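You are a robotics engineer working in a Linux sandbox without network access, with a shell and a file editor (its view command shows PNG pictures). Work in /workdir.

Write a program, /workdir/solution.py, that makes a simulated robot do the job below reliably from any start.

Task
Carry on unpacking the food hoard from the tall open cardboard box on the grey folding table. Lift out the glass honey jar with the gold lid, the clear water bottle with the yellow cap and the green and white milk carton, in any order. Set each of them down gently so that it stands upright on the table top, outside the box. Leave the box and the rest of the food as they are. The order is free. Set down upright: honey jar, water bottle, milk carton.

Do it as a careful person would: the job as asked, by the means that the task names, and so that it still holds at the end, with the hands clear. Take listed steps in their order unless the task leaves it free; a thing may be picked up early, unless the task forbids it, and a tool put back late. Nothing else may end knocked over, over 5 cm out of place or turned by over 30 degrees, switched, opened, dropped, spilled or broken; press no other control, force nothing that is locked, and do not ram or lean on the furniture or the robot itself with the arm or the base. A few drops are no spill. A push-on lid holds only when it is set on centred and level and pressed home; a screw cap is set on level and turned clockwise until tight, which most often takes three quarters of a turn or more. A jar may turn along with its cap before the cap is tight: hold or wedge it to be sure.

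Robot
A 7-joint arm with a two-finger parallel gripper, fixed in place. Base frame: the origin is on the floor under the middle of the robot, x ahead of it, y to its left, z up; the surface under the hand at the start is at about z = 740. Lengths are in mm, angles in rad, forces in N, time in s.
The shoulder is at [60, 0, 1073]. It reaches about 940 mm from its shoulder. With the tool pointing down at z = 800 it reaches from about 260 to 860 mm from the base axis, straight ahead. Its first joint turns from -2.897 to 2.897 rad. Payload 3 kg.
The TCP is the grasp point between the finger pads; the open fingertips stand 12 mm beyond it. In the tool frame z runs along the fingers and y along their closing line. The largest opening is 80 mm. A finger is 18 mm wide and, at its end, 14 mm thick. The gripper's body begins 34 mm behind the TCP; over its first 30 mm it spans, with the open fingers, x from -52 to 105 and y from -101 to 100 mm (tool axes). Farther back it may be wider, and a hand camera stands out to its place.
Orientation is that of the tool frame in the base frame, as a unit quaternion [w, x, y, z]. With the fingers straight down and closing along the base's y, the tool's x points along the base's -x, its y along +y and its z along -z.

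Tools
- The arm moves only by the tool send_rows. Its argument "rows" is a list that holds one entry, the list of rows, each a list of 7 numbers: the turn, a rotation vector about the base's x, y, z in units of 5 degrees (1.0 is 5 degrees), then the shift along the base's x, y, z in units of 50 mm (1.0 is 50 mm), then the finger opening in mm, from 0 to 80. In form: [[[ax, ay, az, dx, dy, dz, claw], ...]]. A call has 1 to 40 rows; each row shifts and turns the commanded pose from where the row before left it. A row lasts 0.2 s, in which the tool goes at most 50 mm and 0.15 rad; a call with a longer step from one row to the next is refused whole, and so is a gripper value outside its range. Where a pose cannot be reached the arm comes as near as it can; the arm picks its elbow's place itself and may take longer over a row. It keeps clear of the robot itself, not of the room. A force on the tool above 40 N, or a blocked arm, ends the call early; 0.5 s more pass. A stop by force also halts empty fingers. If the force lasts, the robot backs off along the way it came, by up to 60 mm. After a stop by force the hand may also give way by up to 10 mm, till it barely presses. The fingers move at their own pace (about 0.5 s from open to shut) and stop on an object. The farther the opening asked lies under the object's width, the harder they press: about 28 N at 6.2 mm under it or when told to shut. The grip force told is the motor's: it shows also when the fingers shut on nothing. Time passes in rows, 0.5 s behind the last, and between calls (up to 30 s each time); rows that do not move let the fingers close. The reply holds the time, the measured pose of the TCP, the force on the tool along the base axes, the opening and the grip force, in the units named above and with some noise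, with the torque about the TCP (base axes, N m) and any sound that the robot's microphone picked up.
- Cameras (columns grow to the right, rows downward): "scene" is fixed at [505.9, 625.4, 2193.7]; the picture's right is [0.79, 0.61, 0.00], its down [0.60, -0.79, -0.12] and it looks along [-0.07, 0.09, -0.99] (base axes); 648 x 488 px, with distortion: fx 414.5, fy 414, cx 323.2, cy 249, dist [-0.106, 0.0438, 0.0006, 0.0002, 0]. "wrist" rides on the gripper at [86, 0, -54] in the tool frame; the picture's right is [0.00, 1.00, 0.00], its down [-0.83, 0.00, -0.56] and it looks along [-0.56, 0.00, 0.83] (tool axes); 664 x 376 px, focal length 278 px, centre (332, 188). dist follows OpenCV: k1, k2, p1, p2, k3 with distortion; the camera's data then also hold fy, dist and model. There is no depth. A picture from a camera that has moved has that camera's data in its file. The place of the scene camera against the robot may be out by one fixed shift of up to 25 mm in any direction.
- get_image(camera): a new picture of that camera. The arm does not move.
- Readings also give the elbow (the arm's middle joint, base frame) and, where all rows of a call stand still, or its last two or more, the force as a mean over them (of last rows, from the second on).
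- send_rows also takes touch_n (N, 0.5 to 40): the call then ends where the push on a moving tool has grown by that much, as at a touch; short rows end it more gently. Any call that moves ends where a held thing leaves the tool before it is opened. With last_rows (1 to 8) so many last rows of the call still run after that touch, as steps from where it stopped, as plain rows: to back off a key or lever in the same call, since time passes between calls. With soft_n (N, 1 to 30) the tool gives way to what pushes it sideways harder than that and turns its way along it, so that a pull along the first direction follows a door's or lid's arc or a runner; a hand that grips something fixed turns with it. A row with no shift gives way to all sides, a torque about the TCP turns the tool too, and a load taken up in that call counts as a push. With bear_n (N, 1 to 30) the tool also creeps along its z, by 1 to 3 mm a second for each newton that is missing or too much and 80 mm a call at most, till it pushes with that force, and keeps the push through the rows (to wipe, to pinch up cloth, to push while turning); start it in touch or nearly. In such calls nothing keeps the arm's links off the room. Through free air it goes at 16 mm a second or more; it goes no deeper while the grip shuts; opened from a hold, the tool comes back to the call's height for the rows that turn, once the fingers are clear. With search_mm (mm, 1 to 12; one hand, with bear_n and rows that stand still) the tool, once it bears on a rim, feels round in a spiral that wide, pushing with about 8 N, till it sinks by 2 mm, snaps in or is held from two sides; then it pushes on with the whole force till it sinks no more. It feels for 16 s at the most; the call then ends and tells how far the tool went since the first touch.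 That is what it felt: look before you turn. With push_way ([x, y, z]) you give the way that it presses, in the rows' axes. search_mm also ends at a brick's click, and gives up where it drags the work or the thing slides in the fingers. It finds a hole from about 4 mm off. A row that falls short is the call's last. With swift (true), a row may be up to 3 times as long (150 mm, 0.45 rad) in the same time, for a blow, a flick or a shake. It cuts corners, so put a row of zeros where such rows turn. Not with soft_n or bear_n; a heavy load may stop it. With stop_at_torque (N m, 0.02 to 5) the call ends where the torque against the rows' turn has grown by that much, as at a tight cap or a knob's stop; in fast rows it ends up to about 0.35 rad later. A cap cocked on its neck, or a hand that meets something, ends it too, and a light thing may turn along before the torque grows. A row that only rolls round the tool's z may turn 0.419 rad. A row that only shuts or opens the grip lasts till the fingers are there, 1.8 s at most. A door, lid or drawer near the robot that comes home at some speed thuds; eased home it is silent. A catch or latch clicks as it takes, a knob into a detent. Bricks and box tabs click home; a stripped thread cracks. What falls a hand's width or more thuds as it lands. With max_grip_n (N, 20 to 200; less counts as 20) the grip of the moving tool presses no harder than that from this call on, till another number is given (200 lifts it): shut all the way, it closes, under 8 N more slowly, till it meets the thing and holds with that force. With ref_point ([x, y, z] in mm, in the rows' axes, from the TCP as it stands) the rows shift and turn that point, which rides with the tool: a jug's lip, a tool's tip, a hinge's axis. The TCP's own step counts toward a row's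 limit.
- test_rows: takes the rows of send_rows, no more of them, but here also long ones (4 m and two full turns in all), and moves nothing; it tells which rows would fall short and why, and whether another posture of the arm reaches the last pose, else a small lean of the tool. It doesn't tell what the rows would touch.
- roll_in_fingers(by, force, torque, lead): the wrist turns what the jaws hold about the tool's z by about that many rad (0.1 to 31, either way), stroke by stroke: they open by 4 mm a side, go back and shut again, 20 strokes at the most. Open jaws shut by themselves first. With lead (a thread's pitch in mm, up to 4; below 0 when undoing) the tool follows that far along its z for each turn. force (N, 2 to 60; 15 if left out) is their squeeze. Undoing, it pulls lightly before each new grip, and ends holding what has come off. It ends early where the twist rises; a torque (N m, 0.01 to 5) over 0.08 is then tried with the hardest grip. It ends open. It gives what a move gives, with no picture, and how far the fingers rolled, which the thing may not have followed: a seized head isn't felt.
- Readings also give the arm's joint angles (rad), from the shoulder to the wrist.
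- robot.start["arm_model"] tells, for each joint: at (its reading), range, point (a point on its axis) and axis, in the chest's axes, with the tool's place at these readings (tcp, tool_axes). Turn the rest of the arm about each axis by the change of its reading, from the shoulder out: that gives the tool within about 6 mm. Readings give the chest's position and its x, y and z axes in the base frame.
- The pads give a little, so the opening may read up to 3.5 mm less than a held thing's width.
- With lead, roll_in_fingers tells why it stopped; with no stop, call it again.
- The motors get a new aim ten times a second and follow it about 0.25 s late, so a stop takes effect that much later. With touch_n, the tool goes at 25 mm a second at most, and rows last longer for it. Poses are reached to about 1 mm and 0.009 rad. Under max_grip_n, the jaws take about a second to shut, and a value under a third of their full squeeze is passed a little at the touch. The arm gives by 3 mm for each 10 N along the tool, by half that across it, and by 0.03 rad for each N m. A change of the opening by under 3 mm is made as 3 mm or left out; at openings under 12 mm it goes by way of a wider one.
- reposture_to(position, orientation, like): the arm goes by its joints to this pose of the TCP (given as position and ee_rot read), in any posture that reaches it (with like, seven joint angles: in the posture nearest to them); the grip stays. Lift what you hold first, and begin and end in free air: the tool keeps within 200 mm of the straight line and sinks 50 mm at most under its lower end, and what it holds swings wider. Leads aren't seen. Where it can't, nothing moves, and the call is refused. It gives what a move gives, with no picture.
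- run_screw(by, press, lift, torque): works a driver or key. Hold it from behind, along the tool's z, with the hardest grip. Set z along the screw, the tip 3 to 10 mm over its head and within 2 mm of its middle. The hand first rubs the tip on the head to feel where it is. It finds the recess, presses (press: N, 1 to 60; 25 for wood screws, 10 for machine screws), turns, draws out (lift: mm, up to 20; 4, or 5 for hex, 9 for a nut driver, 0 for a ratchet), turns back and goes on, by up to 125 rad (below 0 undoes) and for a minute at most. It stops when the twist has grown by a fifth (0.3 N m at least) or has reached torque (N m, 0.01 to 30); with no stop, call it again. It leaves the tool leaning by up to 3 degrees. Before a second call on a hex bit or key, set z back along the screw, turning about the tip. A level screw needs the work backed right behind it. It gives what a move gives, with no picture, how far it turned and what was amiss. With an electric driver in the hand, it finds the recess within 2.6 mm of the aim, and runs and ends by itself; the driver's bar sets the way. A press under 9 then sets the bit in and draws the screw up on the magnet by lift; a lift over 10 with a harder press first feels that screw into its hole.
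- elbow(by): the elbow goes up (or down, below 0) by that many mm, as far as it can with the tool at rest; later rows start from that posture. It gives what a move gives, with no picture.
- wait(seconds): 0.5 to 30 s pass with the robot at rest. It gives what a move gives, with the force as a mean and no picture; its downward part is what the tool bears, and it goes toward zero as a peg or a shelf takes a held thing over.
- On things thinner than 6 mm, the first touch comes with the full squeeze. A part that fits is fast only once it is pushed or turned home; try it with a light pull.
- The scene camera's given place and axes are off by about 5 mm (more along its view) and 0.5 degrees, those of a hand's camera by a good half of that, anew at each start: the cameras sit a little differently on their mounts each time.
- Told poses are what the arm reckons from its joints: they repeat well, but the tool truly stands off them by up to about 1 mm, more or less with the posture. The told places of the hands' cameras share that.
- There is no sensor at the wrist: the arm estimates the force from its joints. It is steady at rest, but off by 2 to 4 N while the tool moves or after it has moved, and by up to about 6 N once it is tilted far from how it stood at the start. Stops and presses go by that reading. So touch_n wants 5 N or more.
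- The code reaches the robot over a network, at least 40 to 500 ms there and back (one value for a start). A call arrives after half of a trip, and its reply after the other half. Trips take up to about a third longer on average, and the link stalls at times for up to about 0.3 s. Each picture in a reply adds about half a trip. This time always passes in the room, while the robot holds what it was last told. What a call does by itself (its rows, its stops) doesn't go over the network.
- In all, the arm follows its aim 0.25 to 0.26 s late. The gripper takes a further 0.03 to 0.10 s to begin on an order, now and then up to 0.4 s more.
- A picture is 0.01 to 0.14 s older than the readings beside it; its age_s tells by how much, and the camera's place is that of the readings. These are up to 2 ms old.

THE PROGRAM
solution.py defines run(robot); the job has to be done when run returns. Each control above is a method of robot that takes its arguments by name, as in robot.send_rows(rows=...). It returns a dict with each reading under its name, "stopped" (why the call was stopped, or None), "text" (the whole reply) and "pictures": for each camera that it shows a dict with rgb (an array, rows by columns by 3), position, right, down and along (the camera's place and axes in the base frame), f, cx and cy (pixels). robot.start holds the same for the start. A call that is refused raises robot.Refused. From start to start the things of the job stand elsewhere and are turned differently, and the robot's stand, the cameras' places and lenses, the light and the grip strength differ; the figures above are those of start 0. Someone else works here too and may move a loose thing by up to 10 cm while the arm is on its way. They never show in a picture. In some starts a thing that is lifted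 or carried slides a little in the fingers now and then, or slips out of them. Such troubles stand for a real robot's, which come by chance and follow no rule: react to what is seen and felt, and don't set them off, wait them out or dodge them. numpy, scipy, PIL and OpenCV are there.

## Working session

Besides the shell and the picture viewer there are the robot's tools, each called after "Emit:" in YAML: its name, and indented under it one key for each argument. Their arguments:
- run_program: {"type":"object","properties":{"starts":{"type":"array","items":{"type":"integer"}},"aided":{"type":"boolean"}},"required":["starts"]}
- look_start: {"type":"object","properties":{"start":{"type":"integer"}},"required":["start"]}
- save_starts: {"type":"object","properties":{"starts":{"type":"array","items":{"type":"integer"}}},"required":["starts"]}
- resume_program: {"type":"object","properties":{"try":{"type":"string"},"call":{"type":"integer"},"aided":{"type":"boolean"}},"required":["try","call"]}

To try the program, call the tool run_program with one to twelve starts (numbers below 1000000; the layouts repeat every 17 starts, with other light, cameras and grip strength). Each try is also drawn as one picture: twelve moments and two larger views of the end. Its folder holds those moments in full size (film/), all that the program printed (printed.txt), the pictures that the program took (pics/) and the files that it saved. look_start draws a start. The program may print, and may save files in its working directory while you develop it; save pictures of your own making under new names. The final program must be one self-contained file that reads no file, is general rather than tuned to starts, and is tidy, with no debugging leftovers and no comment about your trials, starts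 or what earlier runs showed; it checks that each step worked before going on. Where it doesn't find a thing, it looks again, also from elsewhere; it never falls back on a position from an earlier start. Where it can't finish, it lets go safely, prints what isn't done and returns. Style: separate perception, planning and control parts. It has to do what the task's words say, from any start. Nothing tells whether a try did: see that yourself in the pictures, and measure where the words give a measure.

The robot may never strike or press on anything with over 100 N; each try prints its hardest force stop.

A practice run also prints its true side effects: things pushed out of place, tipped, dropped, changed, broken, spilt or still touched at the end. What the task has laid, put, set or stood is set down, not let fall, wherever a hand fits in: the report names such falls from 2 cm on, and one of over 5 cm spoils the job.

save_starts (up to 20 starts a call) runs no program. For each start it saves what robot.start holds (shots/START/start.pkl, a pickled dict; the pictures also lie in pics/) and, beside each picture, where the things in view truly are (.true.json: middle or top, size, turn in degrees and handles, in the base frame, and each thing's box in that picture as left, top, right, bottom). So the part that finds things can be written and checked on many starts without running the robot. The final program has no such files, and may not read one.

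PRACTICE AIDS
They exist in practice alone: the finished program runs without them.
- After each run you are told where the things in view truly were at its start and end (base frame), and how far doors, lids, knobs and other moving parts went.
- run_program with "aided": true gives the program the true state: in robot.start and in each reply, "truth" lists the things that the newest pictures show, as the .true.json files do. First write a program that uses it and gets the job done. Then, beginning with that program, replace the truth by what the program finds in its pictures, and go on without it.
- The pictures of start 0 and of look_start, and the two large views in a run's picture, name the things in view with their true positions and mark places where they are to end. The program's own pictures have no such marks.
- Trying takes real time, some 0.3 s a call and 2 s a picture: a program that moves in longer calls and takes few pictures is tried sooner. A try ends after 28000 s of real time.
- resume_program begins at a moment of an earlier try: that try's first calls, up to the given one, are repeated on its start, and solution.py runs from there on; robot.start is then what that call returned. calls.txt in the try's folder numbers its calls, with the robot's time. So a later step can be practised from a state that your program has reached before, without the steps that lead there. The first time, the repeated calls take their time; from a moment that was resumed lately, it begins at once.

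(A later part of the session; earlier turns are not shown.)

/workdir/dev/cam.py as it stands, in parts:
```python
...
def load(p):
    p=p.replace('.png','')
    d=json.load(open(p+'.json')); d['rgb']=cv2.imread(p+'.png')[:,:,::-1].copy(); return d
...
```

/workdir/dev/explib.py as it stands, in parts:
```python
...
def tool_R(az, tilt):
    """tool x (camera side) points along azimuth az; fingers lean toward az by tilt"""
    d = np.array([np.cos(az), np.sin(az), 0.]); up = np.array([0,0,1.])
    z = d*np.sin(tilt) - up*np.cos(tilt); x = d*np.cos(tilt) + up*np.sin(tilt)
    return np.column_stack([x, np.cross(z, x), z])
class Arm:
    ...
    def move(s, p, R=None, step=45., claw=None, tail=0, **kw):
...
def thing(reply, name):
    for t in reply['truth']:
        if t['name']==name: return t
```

Emit:
save_starts:
  starts: [37,38,39,40,41,42,43,44,45,46,47,48,49,50,51,52,53,54,55,56]

```text
shots/37: start.pkl, pics/000_scene.true.json, pics/000_wrist.true.json
shots/38: start.pkl, pics/000_scene.true.json, pics/000_wrist.true.json
shots/39: start.pkl, pics/000_scene.true.json, pics/000_wrist.true.json
shots/40: start.pkl, pics/000_scene.true.json, pics/000_wrist.true.json
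shots/41: start.pkl, pics/000_scene.true.json, pics/000_wrist.true.json
shots/42: start.pkl, pics/000_scene.true.json, pics/000_wrist.true.json
shots/43: start.pkl, pics/000_scene.true.json, pics/000_wrist.true.json
shots/44: start.pkl, pics/000_scene.true.json, pics/000_wrist.true.json
shots/45: start.pkl, pics/000_scene.true.json, pics/000_wrist.true.json
shots/46: start.pkl, pics/000_scene.true.json, pics/000_wrist.true.json
shots/47: start.pkl, pics/000_scene.true.json, pics/000_wrist.true.json
shots/48: start.pkl, pics/000_scene.true.json, pics/000_wrist.true.json
shots/49: start.pkl, pics/000_scene.true.json, pics/000_wrist.true.json
shots/50: start.pkl, pics/000_scene.true.json, pics/000_wrist.true.json
shots/51: start.pkl, pics/000_scene.true.json, pics/000_wrist.true.json
shots/52: start.pkl, pics/000_scene.true.json, pics/000_wrist.true.json
shots/53: start.pkl, pics/000_scene.true.json, pics/000_wrist.true.json
shots/54: start.pkl, pics/000_scene.true.json, pics/000_wrist.true.json
shots/55: start.pkl, pics/000_scene.true.json, pics/000_wrist.true.json
shots/56: start.pkl, pics/000_scene.true.json, pics/000_wrist.true.json
```

Emit:
save_starts:
  starts: [57,58,59,60,61,62,63,64,65,66,67,68,69,70,71,72,73,74,75,76]

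```text
shots/57: start.pkl, pics/000_scene.true.json, pics/000_wrist.true.json
shots/58: start.pkl, pics/000_scene.true.json, pics/000_wrist.true.json
shots/59: start.pkl, pics/000_scene.true.json, pics/000_wrist.true.json
shots/60: start.pkl, pics/000_scene.true.json, pics/000_wrist.true.json
shots/61: start.pkl, pics/000_scene.true.json, pics/000_wrist.true.json
shots/62: start.pkl, pics/000_scene.true.json, pics/000_wrist.true.json
shots/63: start.pkl, pics/000_scene.true.json, pics/000_wrist.true.json
shots/64: start.pkl, pics/000_scene.true.json, pics/000_wrist.true.json
shots/65: start.pkl, pics/000_scene.true.json, pics/000_wrist.true.json
shots/66: start.pkl, pics/000_scene.true.json, pics/000_wrist.true.json
shots/67: start.pkl, pics/000_scene.true.json, pics/000_wrist.true.json
shots/68: start.pkl, pics/000_scene.true.json, pics/000_wrist.true.json
shots/69: start.pkl, pics/000_scene.true.json, pics/000_wrist.true.json
shots/70: start.pkl, pics/000_scene.true.json, pics/000_wrist.true.json
shots/71: start.pkl, pics/000_scene.true.json, pics/000_wrist.true.json
shots/72: start.pkl, pics/000_scene.true.json, pics/000_wrist.true.json
shots/73: start.pkl, pics/000_scene.true.json, pics/000_wrist.true.json
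shots/74: start.pkl, pics/000_scene.true.json, pics/000_wrist.true.json
shots/75: start.pkl, pics/000_scene.true.json, pics/000_wrist.true.json
shots/76: start.pkl, pics/000_scene.true.json, pics/000_wrist.true.json
```

```bash
cd /workdir; python3 -c "
import pickle, json, numpy as np, cv2
T={}
for i in range(77):
    t=json.load(open(f'shots/{i}/pics/000_scene.true.json'))['things']
    d={x['name']:x.get('centre',x.get('top')) for x in t}
    s=pickle.load(open(f'shots/{i}/start.pkl','rb'))
    T.setdefault(i%17,[]).append((d.get('honey jar'),d.get('long life milk carton'),[round(v) for v in s['position']],[round(v) for v in s['pictures']['scene']['position']]))
for k in [0,3,6]: print(k,*T[k],sep='\n  ')
print({k:len({str(x[:2]) for x in v}) for k,v in T.items()})
ims=[cv2.resize(cv2.imread(f'shots/{i}/pics/000_scene.png'),(243,183),interpolation=cv2.INTER_AREA) for i in range(17,73)]
cv2.imwrite('/tmp/a.png',np.vstack([np.hstack(ims[i:i+8]) for i in range(0,56,8)]))
"
```

```text
0
  ([519.0, 479.0, 1011.0], [636.0, 333.0, 955.0], [287, 340, 1256], [506, 625, 2194])
  ([519.0, 479.0, 1011.0], [636.0, 333.0, 955.0], [190, 334, 1239], [248, 452, 2122])
  ([519.0, 479.0, 1011.0], [636.0, 333.0, 955.0], [416, 250, 1232], [500, 831, 2196])
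  ([519.0, 479.0, 1011.0], [636.0, 333.0, 955.0], [389, -67, 1207], [524, 591, 2249])
  ([519.0, 479.0, 1011.0], [636.0, 333.0, 955.0], [357, 129, 1243], [669, 293, 2107])
3
  ([225.0, -812.0, 1011.0], [245.0, -627.0, 955.0], [319, -202, 1237], [127, -523, 2266])
  ([225.0, -812.0, 1011.0], [245.0, -627.0, 955.0], [-52, -556, 1247], [287, -688, 2195])
  ([225.0, -812.0, 1011.0], [245.0, -627.0, 955.0], [-111, -448, 1197], [383, -1150, 2162])
  ([225.0, -812.0, 1011.0], [245.0, -627.0, 955.0], [284, -406, 1198], [205, -537, 2182])
  ([225.0, -812.0, 1011.0], [245.0, -627.0, 955.0], [-166, -413, 1223], [286, -796, 2215])
6
  ([613.0, 631.0, 1011.0], [730.0, 485.0, 955.0], [452, 184, 1179], [454, 1046, 2147])
  ([613.0, 631.0, 1011.0], [730.0, 485.0, 955.0], [279, 453, 1232], [378, 765, 2173])
  ([613.0, 631.0, 1011.0], [730.0, 485.0, 955.0], [390, 356, 1209], [745, 565, 2152])
  ([613.0, 631.0, 1011.0], [730.0, 485.0, 955.0], [78, 542, 1173], [286, 820, 2154])
  ([613.0, 631.0, 1011.0], [730.0, 485.0, 955.0], [258, 480, 1191], [656, 534, 2158])
{0: 1, 1: 1, 2: 2, 3: 1, 4: 1, 5: 1, 6: 1, 7: 1, 8: 1, 9: 1, 10: 2, 11: 2, 12: 2, 13: 1, 14: 1, 15: 2, 16: 2}
```

View /tmp/a.png

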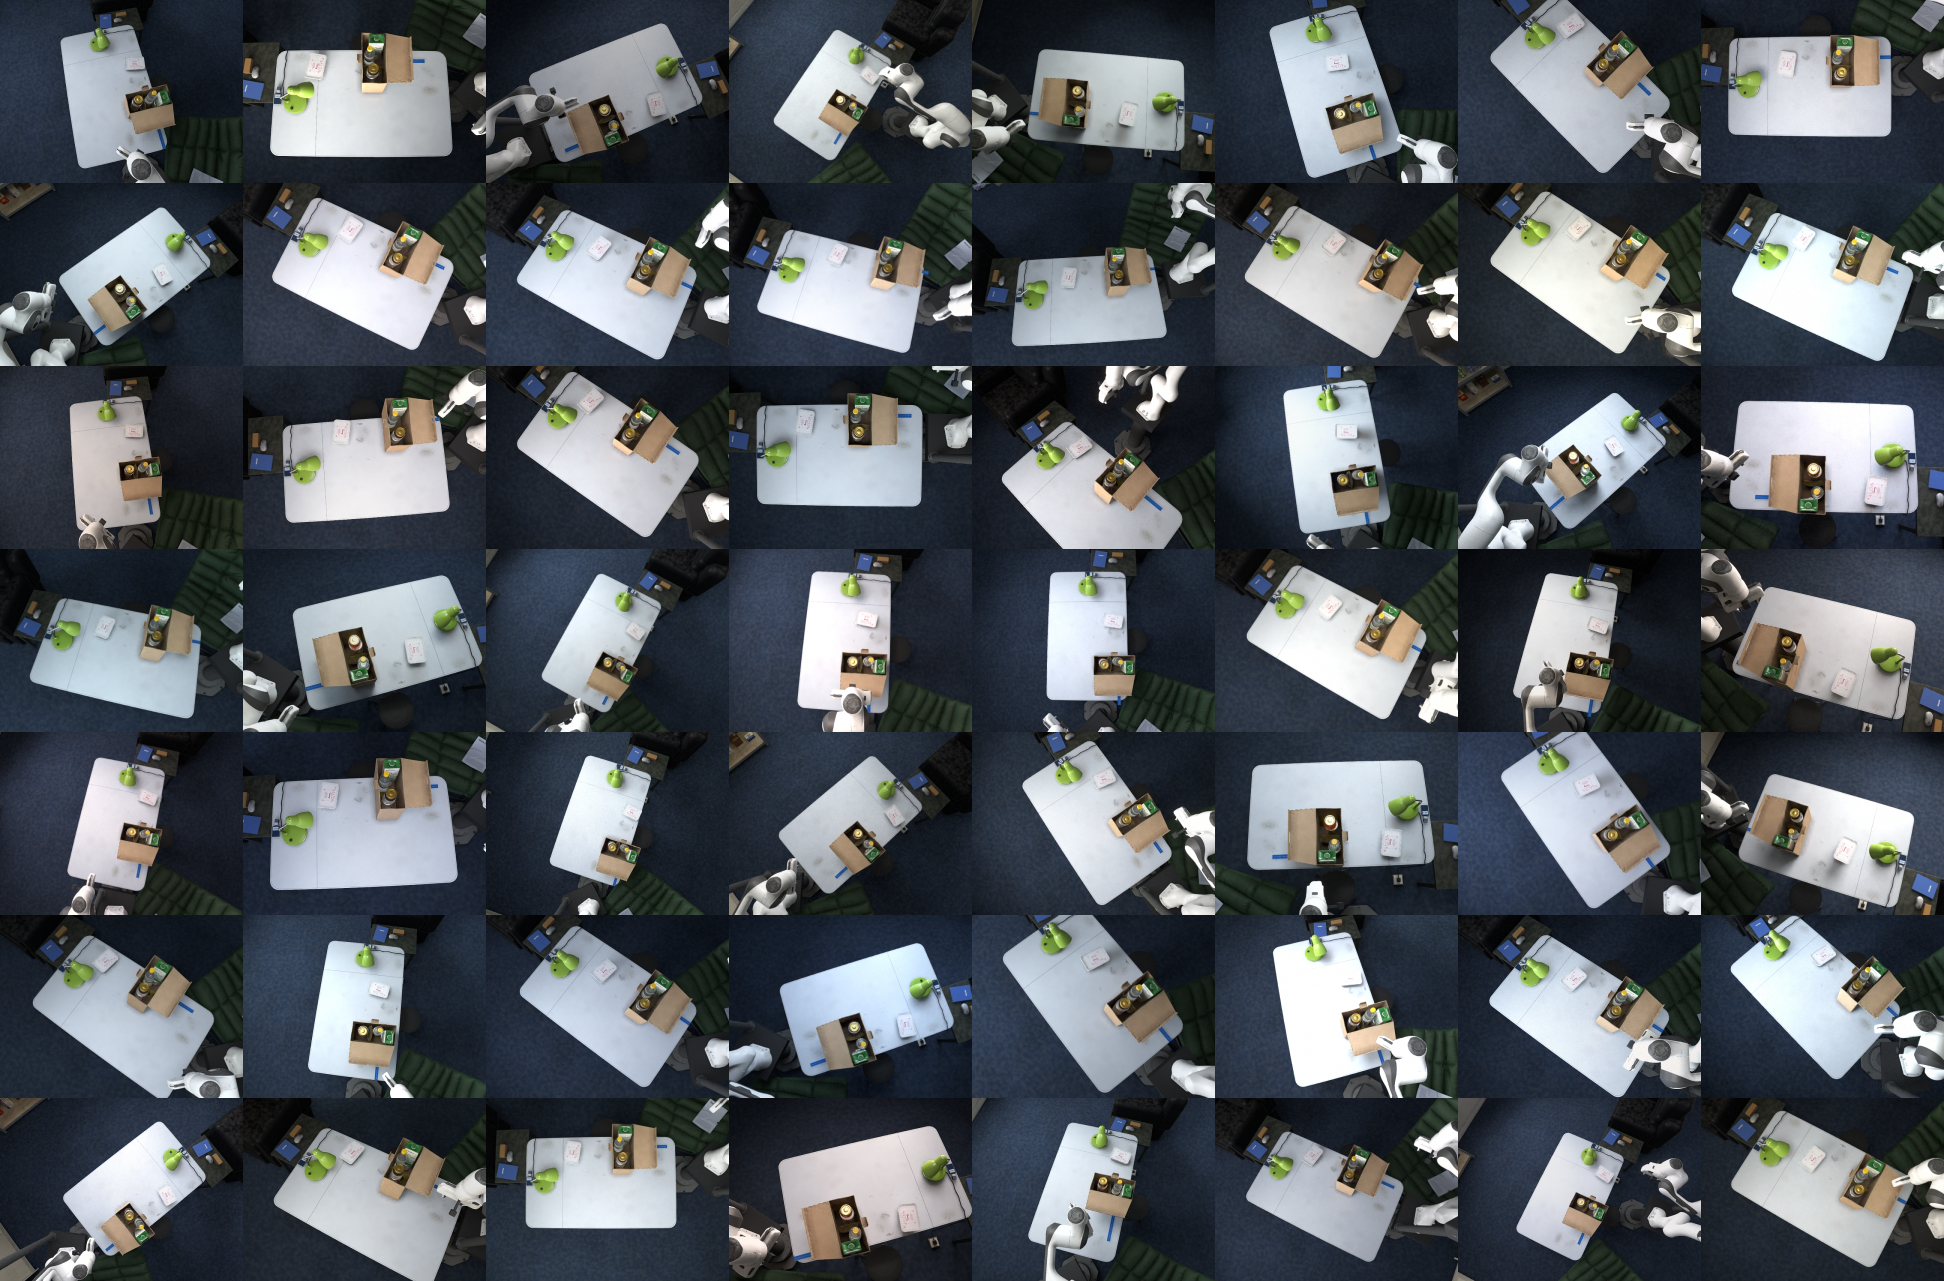

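```bash
cd /workdir; cat dev/explib.py > solution.py; cat >> solution.py <<'EOF'
def tr(a, names):
    r = a.r.get_image(camera='scene'); a.r.get_image(camera='wrist')
    for t in r['truth']:
        if t['name'] in names: print('   TRUTH', t['name'], t['centre'], t['yaw'], t['tilt'], t['foot_top_z'])
def run(robot):
    a = Arm(robot)
    N=['honey jar','long life milk carton','water bottle']
    C={n:np.array(thing(robot.start,n)['centre']) for n in N}
    a.move([500,0,1250], tool_R(np.pi*1.5, 0))
    a.move([550,0,1200], tool_R(0,0.6))
    for n,z,foot,tilt,place in [(N[0],1055,963,0.45,[720,380]),(N[1],1046,853,0.55,[600,400]),(N[2],1057,853,0.75,[490,400])]:
        print('=====',n)
        p=np.array([*C[n][:2],z]); R=tool_R(0,tilt)
        a.move(p+[0,0,120],R,claw=80)
        a.move(p+[0,0,25],R,step=25)
        a.move(p,R,step=3,touch_n=6,tail=2)
        tr(a,[n])
        a.move(p,R,claw=0,tail=3)
        a.move(p+[0,0,15],R,step=4,tail=3)
        tr(a,[n])
        a.move(p+[0,0,1055-foot],R,step=20,tail=3)
        tr(a,[n])
        az=np.arctan2(place[1],place[0]-60); R=tool_R(az,tilt)
        a.move([*place,z+1055-foot],R,step=30,tail=3)
        tr(a,[n])
        zt=z-foot+740
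        a.move([*place,zt+15],R,step=30,tail=3)
        a.move([*place,zt-15],R,step=1.5,touch_n=12)
        print(a.last['text'])
        print(robot.wait(seconds=0.6)['wrist_force'])
        a.move(a.p,R,claw=80,tail=1)
        a.move(a.p+[0,0,60],R,step=20)
        tr(a,[n])
        a.move([*place,1200],R)
    a.move([520,270,1100],tool_R(np.pi*1.5,0.0))
    a.move([560,520,1100],tool_R(np.pi*2.5-1,0.0)) if False else None
    tr(a,N)
EOF
```

```text
(no output)
```

Emit:
run_program:
  starts: [12]
  aided: true

```text
start 12: the program ran to its end; ended at 101 s after 74 calls; force stops 0; side effects: none; picture: runs/006_start12/film.png
truly, at the start (base frame, mm): honey jar middle [655.0, 91.0, 1011.0], turned 180.0 degrees; folding table top [890.0, 155.0, 740.0], turned -180.0 degrees; water bottle middle [675.0, -26.0, 960.0], turned 180.0 degrees; long life milk carton middle [635.0, -94.0, 955.0], turned -180.0 degrees; lid middle [655.0, 91.0, 1056.0], turned -180.0 degrees; tuck flap middle [435.0, 28.0, 1047.0], turned to 3.0 degrees (shut 0.0, open 90.0); cardboard box lid middle [508.0, 21.0, 1029.0], turned to 180.1 degrees (shut 0.0, open 180.0); lid middle [675.0, -26.0, 1063.0], turned 180.0 degrees; lid middle [635.0, -94.0, 1054.0], turned -180.0 degrees; locking tongue middle [748.0, 14.0, 1017.0], turned to -6.0 degrees (shut 0.0, open 60.0); locking tab middle [736.0, 14.0, 1001.0], turned to -0.0 degrees (shut 0.0, open 90.0); can of kidney beans middle [661.0, 92.0, 908.0], turned -70.0 degrees; tall cardboard box middle [650.0, 16.0, 885.0], turned -180.0 degrees
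truly, at the end (base frame, mm): honey jar middle [720.0, 379.0, 788.0], turned -150.0 degrees; folding table top [890.0, 155.0, 740.0], turned -180.0 degrees; water bottle middle [680.0, -10.0, 961.0], turned 179.0 degrees; long life milk carton middle [599.0, 399.0, 841.0], turned -143.0 degrees; lid middle [599.0, 399.0, 941.0], turned -143.0 degrees; cardboard box lid middle [508.0, 22.0, 1028.0], turned to 180.6 degrees (shut 0.0, open 180.0); tuck flap middle [435.0, 29.0, 1046.0], turned to 3.0 degrees (shut 0.0, open 90.0); can of kidney beans middle [665.0, 91.0, 908.0], turned -72.0 degrees; lid middle [714.0, -4.0, 1059.0], turned 179.0 degrees; lid middle [720.0, 379.0, 832.0], turned -150.0 degrees; locking tab middle [736.0, 15.0, 1001.0], turned to -0.0 degrees (shut 0.0, open 90.0); locking tongue middle [748.0, 15.0, 1017.0], turned to -6.0 degrees (shut 0.0, open 60.0); tall cardboard box middle [650.0, 17.0, 885.0], turned -180.0 degrees; can of kidney beans middle [662.0, 94.0, 798.0], turned -140.0 degrees; trail meal pouch middle [649.0, 33.0, 839.0], turned 176.0 degrees; can of tomatoes middle [675.0, -25.0, 798.0], turned -180.0 degrees
truly, parts that move: tuck flap turns from 0 (shut) to 90 (open) degrees: 3 at the start, 3 to 3 on the way, 3 at the end; cardboard box lid turns from 0 (shut) to 180 (open) degrees: 180.1 at the start, 180.1 to 180.6 on the way, 180.6 at the end; locking tongue turns from 0 (shut) to 60 (open) degrees: -6 at the start, -6 to -6 on the way, -6 at the end; locking tab turns from 0 (shut) to 90 (open) degrees: -0 at the start, -0 to -0 on the way, -0 at the end
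-1.3, 1.0, -1.0] T [-0.29, -0.11, -0.07] 0.0 33.7 [0.457, 0.023, -0.452, 2.36, 0.346, 0.012, -3.475] t 75.6 []
   TRUTH water bottle [680.0, -10.0, 961.0] 179.0 20 [848.0, 1074.0]
move [ 675.  -26. 1259.] -> [675.2, -25.3, 1260.0] rot err 0.003 None F [-1.5, 1.1, -0.4] T [-0.21, -0.17, -0.14] 0.0 34.1 [0.297, -0.204, -0.321, 2.096, -0.072, 0.49, -3.133] t 79.0 []
   TRUTH water bottle [680.0, -10.0, 961.0] 179.0 20 [848.0, 1074.0]
move [ 490  400 1259] -> [489.3, 400.6, 1258.2] rot err 0.005 None F [-0.7, 0.2, 0.5] T [-0.25, -0.09, -0.19] 0.0 34.2 [0.744, -0.279, 0.007, 2.189, -0.002, 0.482, -3.142] t 83.5 []
   TRUTH water bottle [680.0, -10.0, 961.0] 179.0 20 [848.0, 1074.0]
move [490 400 959] -> [490.7, 399.1, 959.5] rot err 0.006 None F [-1.7, 0.7, 0.3] T [-0.23, -0.11, -0.29] 0.0 33.9 [0.562, 0.211, 0.222, 2.498, 0.161, -0.312, -3.304] t 86.9 []
move [490 400 929] -> [490.5, 399.7, 927.8] rot err 0.006 None F [0.8, 1.1, 0.3] T [-0.21, 0.09, -0.12] 0.0 33.8 [0.574, 0.302, 0.208, 2.485, 0.148, -0.393, -3.302] t 91.7 []
time_s: 91.7
position: [490.5, 399.7, 927.8]
ee_rot: [-0.136, 0.866, 0.341, 0.339]
wrist_force: [0.8, 1.1, 0.3]
wrist_torque: [-0.21, 0.09, -0.12]
opening: 0.0
gripper_force: 33.8
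joint angles: [0.574, 0.302, 0.208, 2.485, 0.148, -0.393, -3.302]
elbow: [194.0, 106.9, 1350.8]
joints allow a turn about the tool's z of: [6.283, -1.571]
chest position: [0.0, -0.2, 1073.0]
chest axes: [[1.0, 0.0, 0.0], [0.0, 1.0, 0.0], [0.0, 0.0, 1.0]]
[1.0, 1.1, 0.4]
move [490.5 399.7 927.8] -> [490.1, 400.0, 927.8] rot err 0.005 None F [0.3, 1.2, -0.7] T [-0.27, -0.03, -0.22] 80.0 0.0 [0.604, 0.302, 0.188, 2.485, 0.18, -0.398, -3.318] t 93.8 []
move [490.1 400.  987.8] -> [490.7, 399.6, 988.1] rot err 0.005 None F [-0.8, -0.4, -0.3] T [-0.16, -0.04, -0.16] 80.0 0.1 [0.602, 0.136, 0.182, 2.501, 0.166, -0.25, -3.297] t 95.1 []
   TRUTH water bottle [680.0, -10.0, 961.0] 179.0 20 [848.0, 1074.0]
move [ 490  400 1200] -> [489.3, 399.8, 1200.2] rot err 0.006 None F [-1.1, -0.2, -0.6] T [-0.13, -0.1, -0.35] 80.0 0.1 [0.768, -0.244, -0.019, 2.307, -0.03, 0.328, -3.114] t 96.9 []
move [ 520  270 1100] -> [520.8, 270.9, 1099.4] rot err 0.005 None F [-0.1, 0.3, -0.2] T [-0.04, -0.03, 0.04] 80.0 0.1 [0.325, -0.063, 0.202, 2.068, 0.016, 1.131, -1.049] t 100.8 []
   TRUTH honey jar [720.0, 379.0, 788.0] -150.0 0 [740.0, 836.0]
   TRUTH water bottle [680.0, -10.0, 961.0] 179.0 20 [848.0, 1074.0]
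   TRUTH long life milk carton [599.0, 399.0, 841.0] -143.0 0 [740.0, 943.0]
```

```bash
cd /workdir; grep -v -E '^(time_s|position|ee_rot|wrist_|opening|gripper|joint|elbow|chest)' runs/006_start12/printed.txt | sed -E 's/ \[[-0-9., ]+\] t / t /; s/rot err //; s/ \[\]$//' | head -52 | cut -c1-170; python3 -c "
import cv2,glob,numpy as np
f=sorted(glob.glob('runs/006_start12/pics/*wrist.png'))[1:]; print(len(f))
ims=[cv2.imread(f[i]) for i in [0,1,4,5,6,7,8,10,-1]]
cv2.imwrite('/tmp/a.png',np.vstack([np.hstack(ims[i:i+3]) for i in range(0,9,3)]))
"
```

```text
move [ 500    0 1250] -> [499.7, 0.4, 1249.6] 0.008 None F [1.1, 1.0, 1.6] T [-0.17, 0.13, -0.03] 80.0 0.0 t 3.0
move [ 550    0 1200] -> [550.1, 0.4, 1200.7] 0.008 None F [-1.9, 1.1, 1.2] T [-0.24, -0.14, -0.08] 80.0 0.0 t 5.9
===== honey jar
move [ 655.   91. 1175.] -> [654.8, 91.7, 1174.7] 0.007 None F [-0.5, 0.0, 0.8] T [-0.09, -0.06, -0.17] 80.0 0.0 t 7.4
move [ 655.   91. 1080.] -> [655.3, 90.1, 1080.6] 0.010 None F [0.5, 0.8, -0.6] T [-0.15, -0.05, 0.04] 80.0 0.1 t 8.8
move [ 655.   91. 1055.] -> [655.8, 91.0, 1055.3] 0.005 None F [-0.2, -0.1, 0.5] T [-0.11, 0.09, -0.01] 80.0 0.0 t 11.5
   TRUTH honey jar [655.0, 91.0, 1011.0] 180.0 0 [963.0, 1059.0]
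move [ 655.   91. 1055.] -> [654.6, 91.0, 1055.4] 0.007 None F [0.0, 1.4, 3.4] T [-0.15, 0.14, -0.07] 57.9 43.8 t 13.1
move [ 655.   91. 1070.] -> [655.1, 91.0, 1068.4] 0.004 None F [-0.2, 0.5, -5.0] T [-0.19, -0.1, -0.12] 57.9 44.3 t 15.0
   TRUTH honey jar [655.0, 91.0, 1024.0] 180.0 0 [976.0, 1073.0]
move [ 655.   91. 1147.] -> [654.5, 90.7, 1147.5] 0.007 None F [-0.3, 1.3, -5.1] T [-0.13, -0.09, -0.13] 57.9 44.6 t 17.2
   TRUTH honey jar [654.0, 90.0, 1103.0] -180.0 0 [1055.0, 1152.0]
move [ 720  380 1147] -> [720.9, 380.4, 1145.9] 0.010 None F [0.5, -0.1, -4.8] T [-0.08, -0.15, -0.06] 57.9 43.9 t 20.5
   TRUTH honey jar [721.0, 380.0, 1102.0] -150.0 0 [1053.0, 1150.0]
move [720 380 847] -> [720.0, 379.5, 847.0] 0.004 None F [-0.3, -0.6, -4.2] T [-0.12, 0.07, -0.01] 57.9 43.9 t 23.9
move [720 380 817] -> [720.1, 380.0, 832.8] 0.006 stopped in row 17: the force on the tool changed by as much as was asked; the commanded pose now lies on the row's line,
stopped in row 17: the force on the tool changed by as much as was asked; the commanded pose now lies on the row's line, as far along as the tool got
[-0.7, -1.2, -2.7]
move [720.1 380.  832.8] -> [720.2, 380.1, 833.1] 0.006 None F [-0.9, -0.5, 0.3] T [-0.1, -0.04, -0.09] 80.0 0.1 t 30.1
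move [720.2 380.1 893.1] -> [719.5, 380.1, 892.2] 0.005 None F [-0.1, 0.7, -0.3] T [-0.15, -0.2, -0.16] 80.0 0.2 t 31.2
   TRUTH honey jar [720.0, 379.0, 788.0] -150.0 0 [740.0, 836.0]
move [ 720  380 1200] -> [720.5, 379.5, 1200.5] 0.005 None F [-0.3, 0.2, -1.1] T [-0.13, -0.15, -0.03] 80.0 0.1 t 33.4
===== long life milk carton
move [ 635.  -94. 1166.] -> [635.2, -92.4, 1166.8] 0.012 None F [-1.7, 0.9, 0.0] T [-0.16, -0.15, -0.1] 80.0 0.0 t 36.9
move [ 635.  -94. 1071.] -> [634.3, -94.3, 1070.3] 0.007 None F [-1.7, 0.5, 0.6] T [-0.2, -0.24, -0.01] 80.0 0.0 t 38.2
move [ 635.  -94. 1046.] -> [635.1, -94.6, 1046.8] 0.008 None F [-0.3, 1.0, 0.3] T [-0.11, 0.0, -0.03] 80.0 0.1 t 41.7
   TRUTH long life milk carton [635.0, -94.0, 955.0] -180.0 0 [853.0, 1056.0]
move [ 635.  -94. 1046.] -> [635.2, -94.0, 1046.7] 0.004 None F [-0.7, 0.1, 3.0] T [-0.03, -0.03, -0.01] 58.9 44.3 t 43.3
move [ 635.  -94. 1061.] -> [635.1, -94.0, 1060.1] 0.005 None F [-0.9, 0.9, -3.6] T [-0.14, -0.06, -0.11] 58.9 43.8 t 45.3
   TRUTH long life milk carton [636.0, -95.0, 968.0] 180.0 0 [867.0, 1070.0]
move [ 635.  -94. 1248.] -> [634.9, -93.7, 1247.8] 0.005 None F [-0.4, 1.7, -5.4] T [-0.2, -0.11, -0.26] 58.9 44.5 t 48.6
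   TRUTH long life milk carton [636.0, -95.0, 1156.0] 180.0 0 [1054.0, 1258.0]
move [ 600  400 1248] -> [599.5, 399.2, 1247.5] 0.010 None F [0.5, -0.6, -4.2] T [0.01, 0.09, -0.01] 58.9 44.1 t 53.4
   TRUTH long life milk carton [599.0, 397.0, 1155.0] -144.0 1 [1053.0, 1258.0]
move [600 400 948] -> [599.9, 400.1, 949.0] 0.004 None F [-1.1, 0.5, -4.5] T [-0.3, -0.13, -0.1] 58.9 43.8 t 56.7
move [600 400 918] -> [600.1, 400.2, 934.4] 0.007 stopped in row 16: the force on the tool changed by as much as was asked; the commanded pose now lies on the row's line,
stopped in row 16: the force on the tool changed by as much as was asked; the commanded pose now lies on the row's line, as far along as the tool got
[-1.1, 0.3, -1.9]
move [600.1 400.2 934.4] -> [600.2, 400.3, 934.5] 0.006 None F [-0.9, 0.4, 0.7] T [-0.26, -0.05, -0.11] 79.7 0.0 t 62.5
move [600.2 400.3 994.5] -> [600.2, 400.1, 994.4] 0.011 None F [-0.9, 0.6, -0.3] T [-0.2, -0.18, -0.18] 79.7 0.1 t 63.7
   TRUTH long life milk carton [599.0, 399.0, 841.0] -143.0 0 [740.0, 943.0]
move [ 600  400 1200] -> [600.3, 399.5, 1199.7] 0.005 None F [-0.6, 0.5, 1.1] T [-0.22, -0.02, -0.18] 79.7 0.1 t 65.4
===== water bottle
move [ 675.  -26. 1177.] -> [675.1, -24.8, 1177.1] 0.011 None F [-2.5, 0.2, 0.8] T [-0.11, -0.14, -0.08] 79.7 0.0 t 68.0
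move [ 675.  -26. 1082.] -> [675.2, -25.6, 1081.4] 0.007 None F [-1.7, 1.6, 0.8] T [-0.4, -0.07, -0.12] 79.7 0.1 t 69.3
move [ 675.  -26. 1057.] -> [674.7, -25.8, 1057.7] 0.009 None F [-0.8, 0.7, 0.8] T [-0.08, -0.07, -0.03] 79.7 0.0 t 72.1
   TRUTH water bottle [680.0, -10.0, 961.0] 179.0 20 [848.0, 1074.0]
move [ 675.  -26. 1057.] -> [675.5, -26.5, 1056.4] 0.003 None F [-1.5, 1.5, -0.3] T [-0.15, -0.14, -0.03] 0.0 33.8 t 73.6
move [ 675.  -26. 1072.] -> [675.3, -26.5, 1071.2] 0.003 None F [-1.3, 1.0, -1.0] T [-0.29, -0.11, -0.07] 0.0 33.7 t 75.6
   TRUTH water bottle [680.0, -10.0, 961.0] 179.0 20 [848.0, 1074.0]
move [ 675.  -26. 1259.] -> [675.2, -25.3, 1260.0] 0.003 None F [-1.5, 1.1, -0.4] T [-0.21, -0.17, -0.14] 0.0 34.1 t 79.0
   TRUTH water bottle [680.0, -10.0, 961.0] 179.0 20 [848.0, 1074.0]
16
```

View /tmp/a.png

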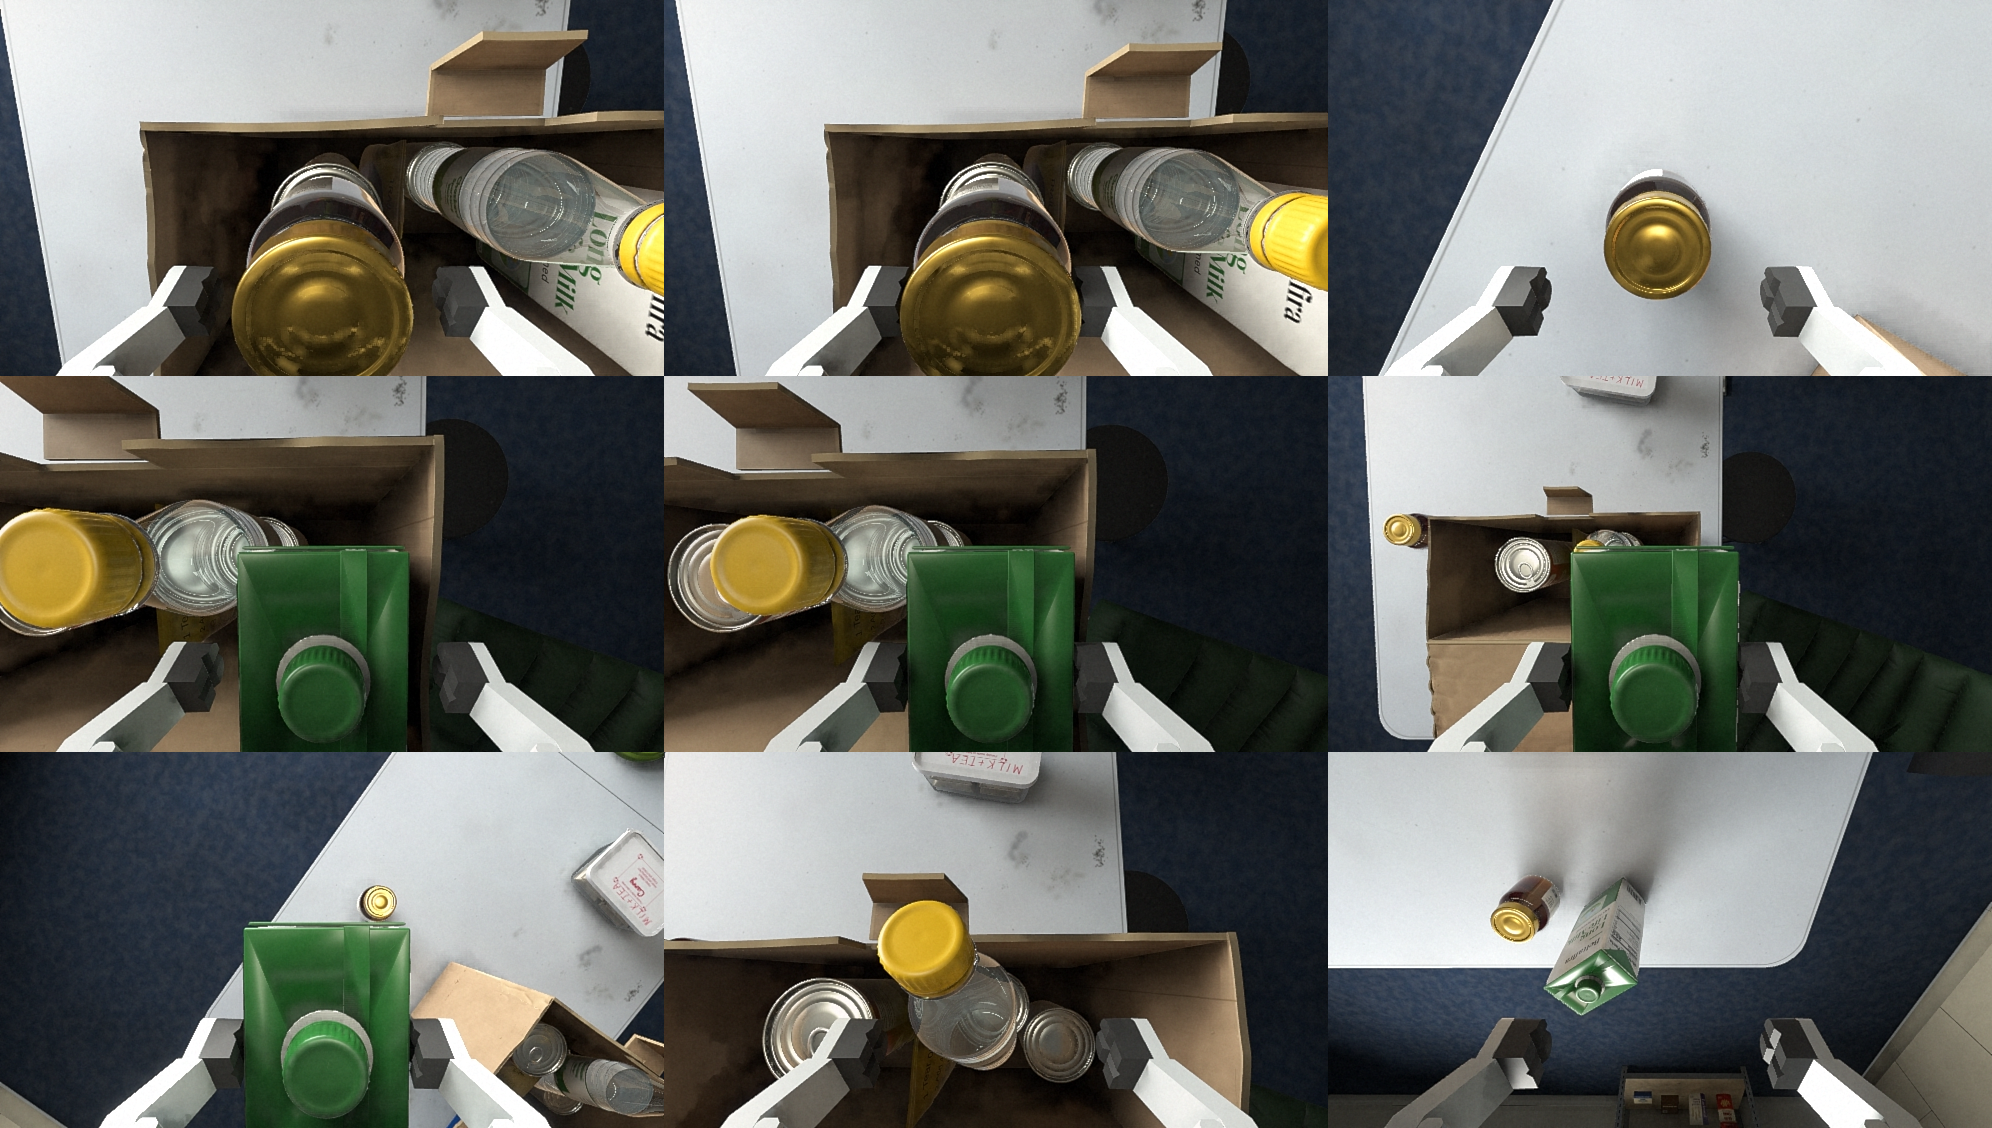

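```bash
cd /workdir; cat dev/explib.py > solution.py; cat >> solution.py <<'EOF'
def run(robot):
    import io, contextlib
    a = Arm(robot)
    def mv(*x, **k):
        with contextlib.redirect_stdout(io.StringIO()): return a.move(*x, **k)
    N=['honey jar','water bottle','long life milk carton']
    C={n:np.array(thing(robot.start,n)['centre']) for n in N}
    mv([500,0,1250], tool_R(np.pi*1.5, 0))
    R=tool_R(0,0)
    mv([550,0,1200], R)
    # does the commanded pose persist?
    p0=a.p
    for k in range(6):
        r=robot.send_rows(rows=[[[0,0,0,0,0,0.3/50,80]]]); print(np.round(np.array(r['position'])-p0,1),end=' ')
    a.last=r; print()
    for n,top,ds,op in [(N[0],1063,[-8,0,6,9,12,15,18,22,26],80),(N[1],1070,[-8,0,4,8,12,16,20,24],50),(N[2],1060,[-10,-6,-2,1,3],50)]:
        p=np.array([*C[n][:2],top])
        mv(p+[0,0,50],R,claw=op)
        for d in ds:
            l=mv(p-[0,0,d],R,claw=op,step=4,touch_n=6); s=l['stopped']
            l=mv(a.p,R,claw=0,tail=2)
            print(n,'tip below top',round(top-l['position'][2]+12,1),'opening',l['opening'],l['wrist_force'],bool(s))
            mv(a.p,R,claw=op,tail=1)
        if n==N[2]:
            l=mv(p-[0,0,20],R,claw=op,step=1,touch_n=6); print('tip on carton top at',l['position'][2]-12,l['wrist_force'])
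            mv(p+[0,0,5],R); mv(a.p,R,claw=80,tail=2)
            l=mv(p-[0,0,30],R,step=1,touch_n=6); print('tip on rim at',l['position'][2]-12,l['wrist_force'],l['wrist_torque'])
        mv(p+[0,0,70],R)
    # bottle with strong lean
    p=np.array([*C[N[1]][:2],1058.]); R=tool_R(0.0,0.4)
    mv(p+[0,0,80],R); mv(p,R,step=5,touch_n=6); a.move(p,R,claw=0,tail=3); a.move(p+[0,0,215],R,step=15,tail=3)
    print(thing(robot.get_image(camera='scene'),N[1])); robot.get_image(camera='wrist')
    R=tool_R(0.6,0.4); mv([600,380,1273],R,step=25); mv([600,380,960],R,step=25); a.move([600,380,930],R,step=1.5,touch_n=8)
    mv(a.p,R,claw=80,tail=2); mv(a.p+[0,0,80],R)
    mv([420,330,1000],tool_R(0.6,0.6)); mv([450,340,900],tool_R(0.3,0.75)); robot.get_image(camera='wrist');robot.get_image(camera='scene')
EOF
```

```text
(no output)
```

Emit:
run_program:
  starts: [12]
  aided: true

```text
start 12: the program ran to its end; ended at 136 s after 99 calls; force stops 0; side effects: none; picture: runs/007_start12/film.png
truly, at the start (base frame, mm): honey jar middle [655.0, 91.0, 1011.0], turned 180.0 degrees; folding table top [890.0, 155.0, 740.0], turned -180.0 degrees; water bottle middle [675.0, -26.0, 960.0], turned 180.0 degrees; long life milk carton middle [635.0, -94.0, 955.0], turned -180.0 degrees; lid middle [655.0, 91.0, 1056.0], turned -180.0 degrees; tuck flap middle [435.0, 28.0, 1047.0], turned to 3.0 degrees (shut 0.0, open 90.0); cardboard box lid middle [508.0, 21.0, 1029.0], turned to 180.1 degrees (shut 0.0, open 180.0); lid middle [675.0, -26.0, 1063.0], turned 180.0 degrees; lid middle [635.0, -94.0, 1054.0], turned -180.0 degrees; locking tongue middle [748.0, 14.0, 1017.0], turned to -6.0 degrees (shut 0.0, open 60.0); locking tab middle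 [736.0, 14.0, 1001.0], turned to -0.0 degrees (shut 0.0, open 90.0); can of kidney beans middle [661.0, 92.0, 908.0], turned -70.0 degrees; tall cardboard box middle [650.0, 16.0, 885.0], turned -180.0 degrees
truly, at the end (base frame, mm): honey jar middle [657.0, 91.0, 1011.0], turned 176.0 degrees; folding table top [890.0, 155.0, 740.0], turned -180.0 degrees; water bottle middle [596.0, 382.0, 846.0], turned -145.0 degrees; long life milk carton middle [636.0, -95.0, 955.0], turned -179.0 degrees; lid middle [596.0, 382.0, 950.0], turned -145.0 degrees; can of kidney beans middle [662.0, 92.0, 908.0], turned -70.0 degrees; can of kidney beans middle [662.0, 92.0, 798.0], turned -140.0 degrees; tuck flap middle [435.0, 28.0, 1044.0], turned to 3.0 degrees (shut 0.0, open 90.0); cardboard box lid middle [508.0, 21.0, 1027.0], turned to 181.4 degrees (shut 0.0, open 180.0); lid middle [657.0, 91.0, 1056.0], turned 176.0 degrees; trail meal pouch middle [650.0, 34.0, 838.0], turned 180.0 degrees; tall cardboard box middle [650.0, 16.0, 885.0], turned 180.0 degrees; plastic ruler middle [414.0, -62.0, 741.0], turned -179.0 degrees; can of tomatoes middle [676.0, -26.0, 798.0], turned -180.0 degrees; locking tab middle [736.0, 14.0, 1001.0], turned to -0.2 degrees (shut 0.0, open 90.0)
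truly, parts that move: tuck flap turns from 0 (shut) to 90 (open) degrees: 3 at the start, 3 to 3 on the way, 3 at the end; cardboard box lid turns from 0 (shut) to 180 (open) degrees: 180.1 at the start, 180.1 to 181.4 on the way, 181.4 at the end; locking tongue turns from 0 (shut) to 60 (open) degrees: -6 at the start, -6 to -6 on the way, -6 at the end; locking tab turns from 0 (shut) to 90 (open) degrees: -0 at the start, -0.2 to -0 on the way, -0.2 at the end
-0.3  0.2  1.1] [-0.3  0.2  1.1] [-0.3  0.2  2.1] 
honey jar tip below top 3.0 opening 57.0 [1.7, 0.6, 0.0] False
honey jar tip below top 11.8 opening 57.6 [1.2, 1.4, 0.9] False
honey jar tip below top 17.4 opening 57.9 [1.4, 0.6, 0.2] False
honey jar tip below top 21.5 opening 57.6 [0.9, 0.2, 0.0] False
honey jar tip below top 22.4 opening 57.6 [-0.2, 1.5, 3.8] False
honey jar tip below top 23.9 opening 58.6 [0.0, 1.5, 5.8] False
honey jar tip below top 26.7 opening 61.1 [1.5, 0.0, 6.0] False
honey jar tip below top 31.9 opening 65.0 [0.1, 0.1, 3.2] False
honey jar tip below top 35.2 opening 67.8 [0.0, -0.1, 4.3] False
water bottle tip below top 4.0 opening 30.1 [-0.4, 0.4, -1.0] False
water bottle tip below top 12.3 opening 30.4 [-0.9, -0.1, -0.6] False
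water bottle tip below top 16.1 opening 30.4 [0.1, 0.5, -0.7] False
water bottle tip below top 19.9 opening 30.7 [-0.2, 0.9, 0.7] False
water bottle tip below top 24.1 opening 30.4 [0.9, 0.4, -0.7] False
water bottle tip below top 27.7 opening 30.1 [0.8, 0.7, 0.9] False
water bottle tip below top 31.5 opening 25.6 [-0.8, -0.2, 3.0] False
water bottle tip below top 35.0 opening 27.8 [-0.1, 0.6, 1.7] False
long life milk carton tip below top 0.1 opening 0.0 [-0.8, -1.2, 2.5] False
long life milk carton tip below top 6.2 opening 25.9 [0.0, -0.5, 0.2] False
long life milk carton tip below top 9.1 opening 25.9 [1.0, -0.4, 0.6] False
long life milk carton tip below top 12.8 opening 26.2 [0.0, -0.5, 0.5] False
long life milk carton tip below top 15.0 opening 25.9 [0.6, -0.3, 0.9] False
tip on carton top at 1043.1 [1.0, 0.8, 0.6]
tip on rim at 1029.9 [0.7, -0.3, -0.4] [-0.02, 0.0, 0.0]
move [ 675.  -26. 1058.] -> [675.1, -26.0, 1057.9] rot err 0.007 None F [0.1, 1.7, -0.5] T [-0.21, -0.09, -0.08] 30.4 43.4 [0.351, 0.061, -0.396, 2.171, 0.07, 0.52, -3.234] t 112.1 []
move [ 675.  -26. 1273.] -> [674.9, -26.3, 1272.9] rot err 0.002 None F [-1.6, 0.5, -5.0] T [-0.02, -0.23, -0.02] 30.4 44.2 [0.337, -0.066, -0.372, 1.752, -0.01, 1.052, -3.175] t 116.3 []
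{'name': 'water bottle', 'centre': [675.0, -25.0, 1175.0], 'size': [64.0, 64.0, 213.0], 'yaw': -179.0, 'tilt': 1, 'foot_top_z': [1068.0, 1283.0]}
move [600 380 930] -> [599.9, 381.1, 944.9] rot err 0.005 stopped in row 14: the force on the tool changed by as much as was asked; the commanded pose now lies on the row's line, as far along as the tool got F [-1.2, 0.2, -2.1] T [-0.23, -0.14, -0.16] 30.4 44.4 [0.658, 0.356, -0.042, 2.079, 0.017, 0.312, -3.138] t 128.5 []
```

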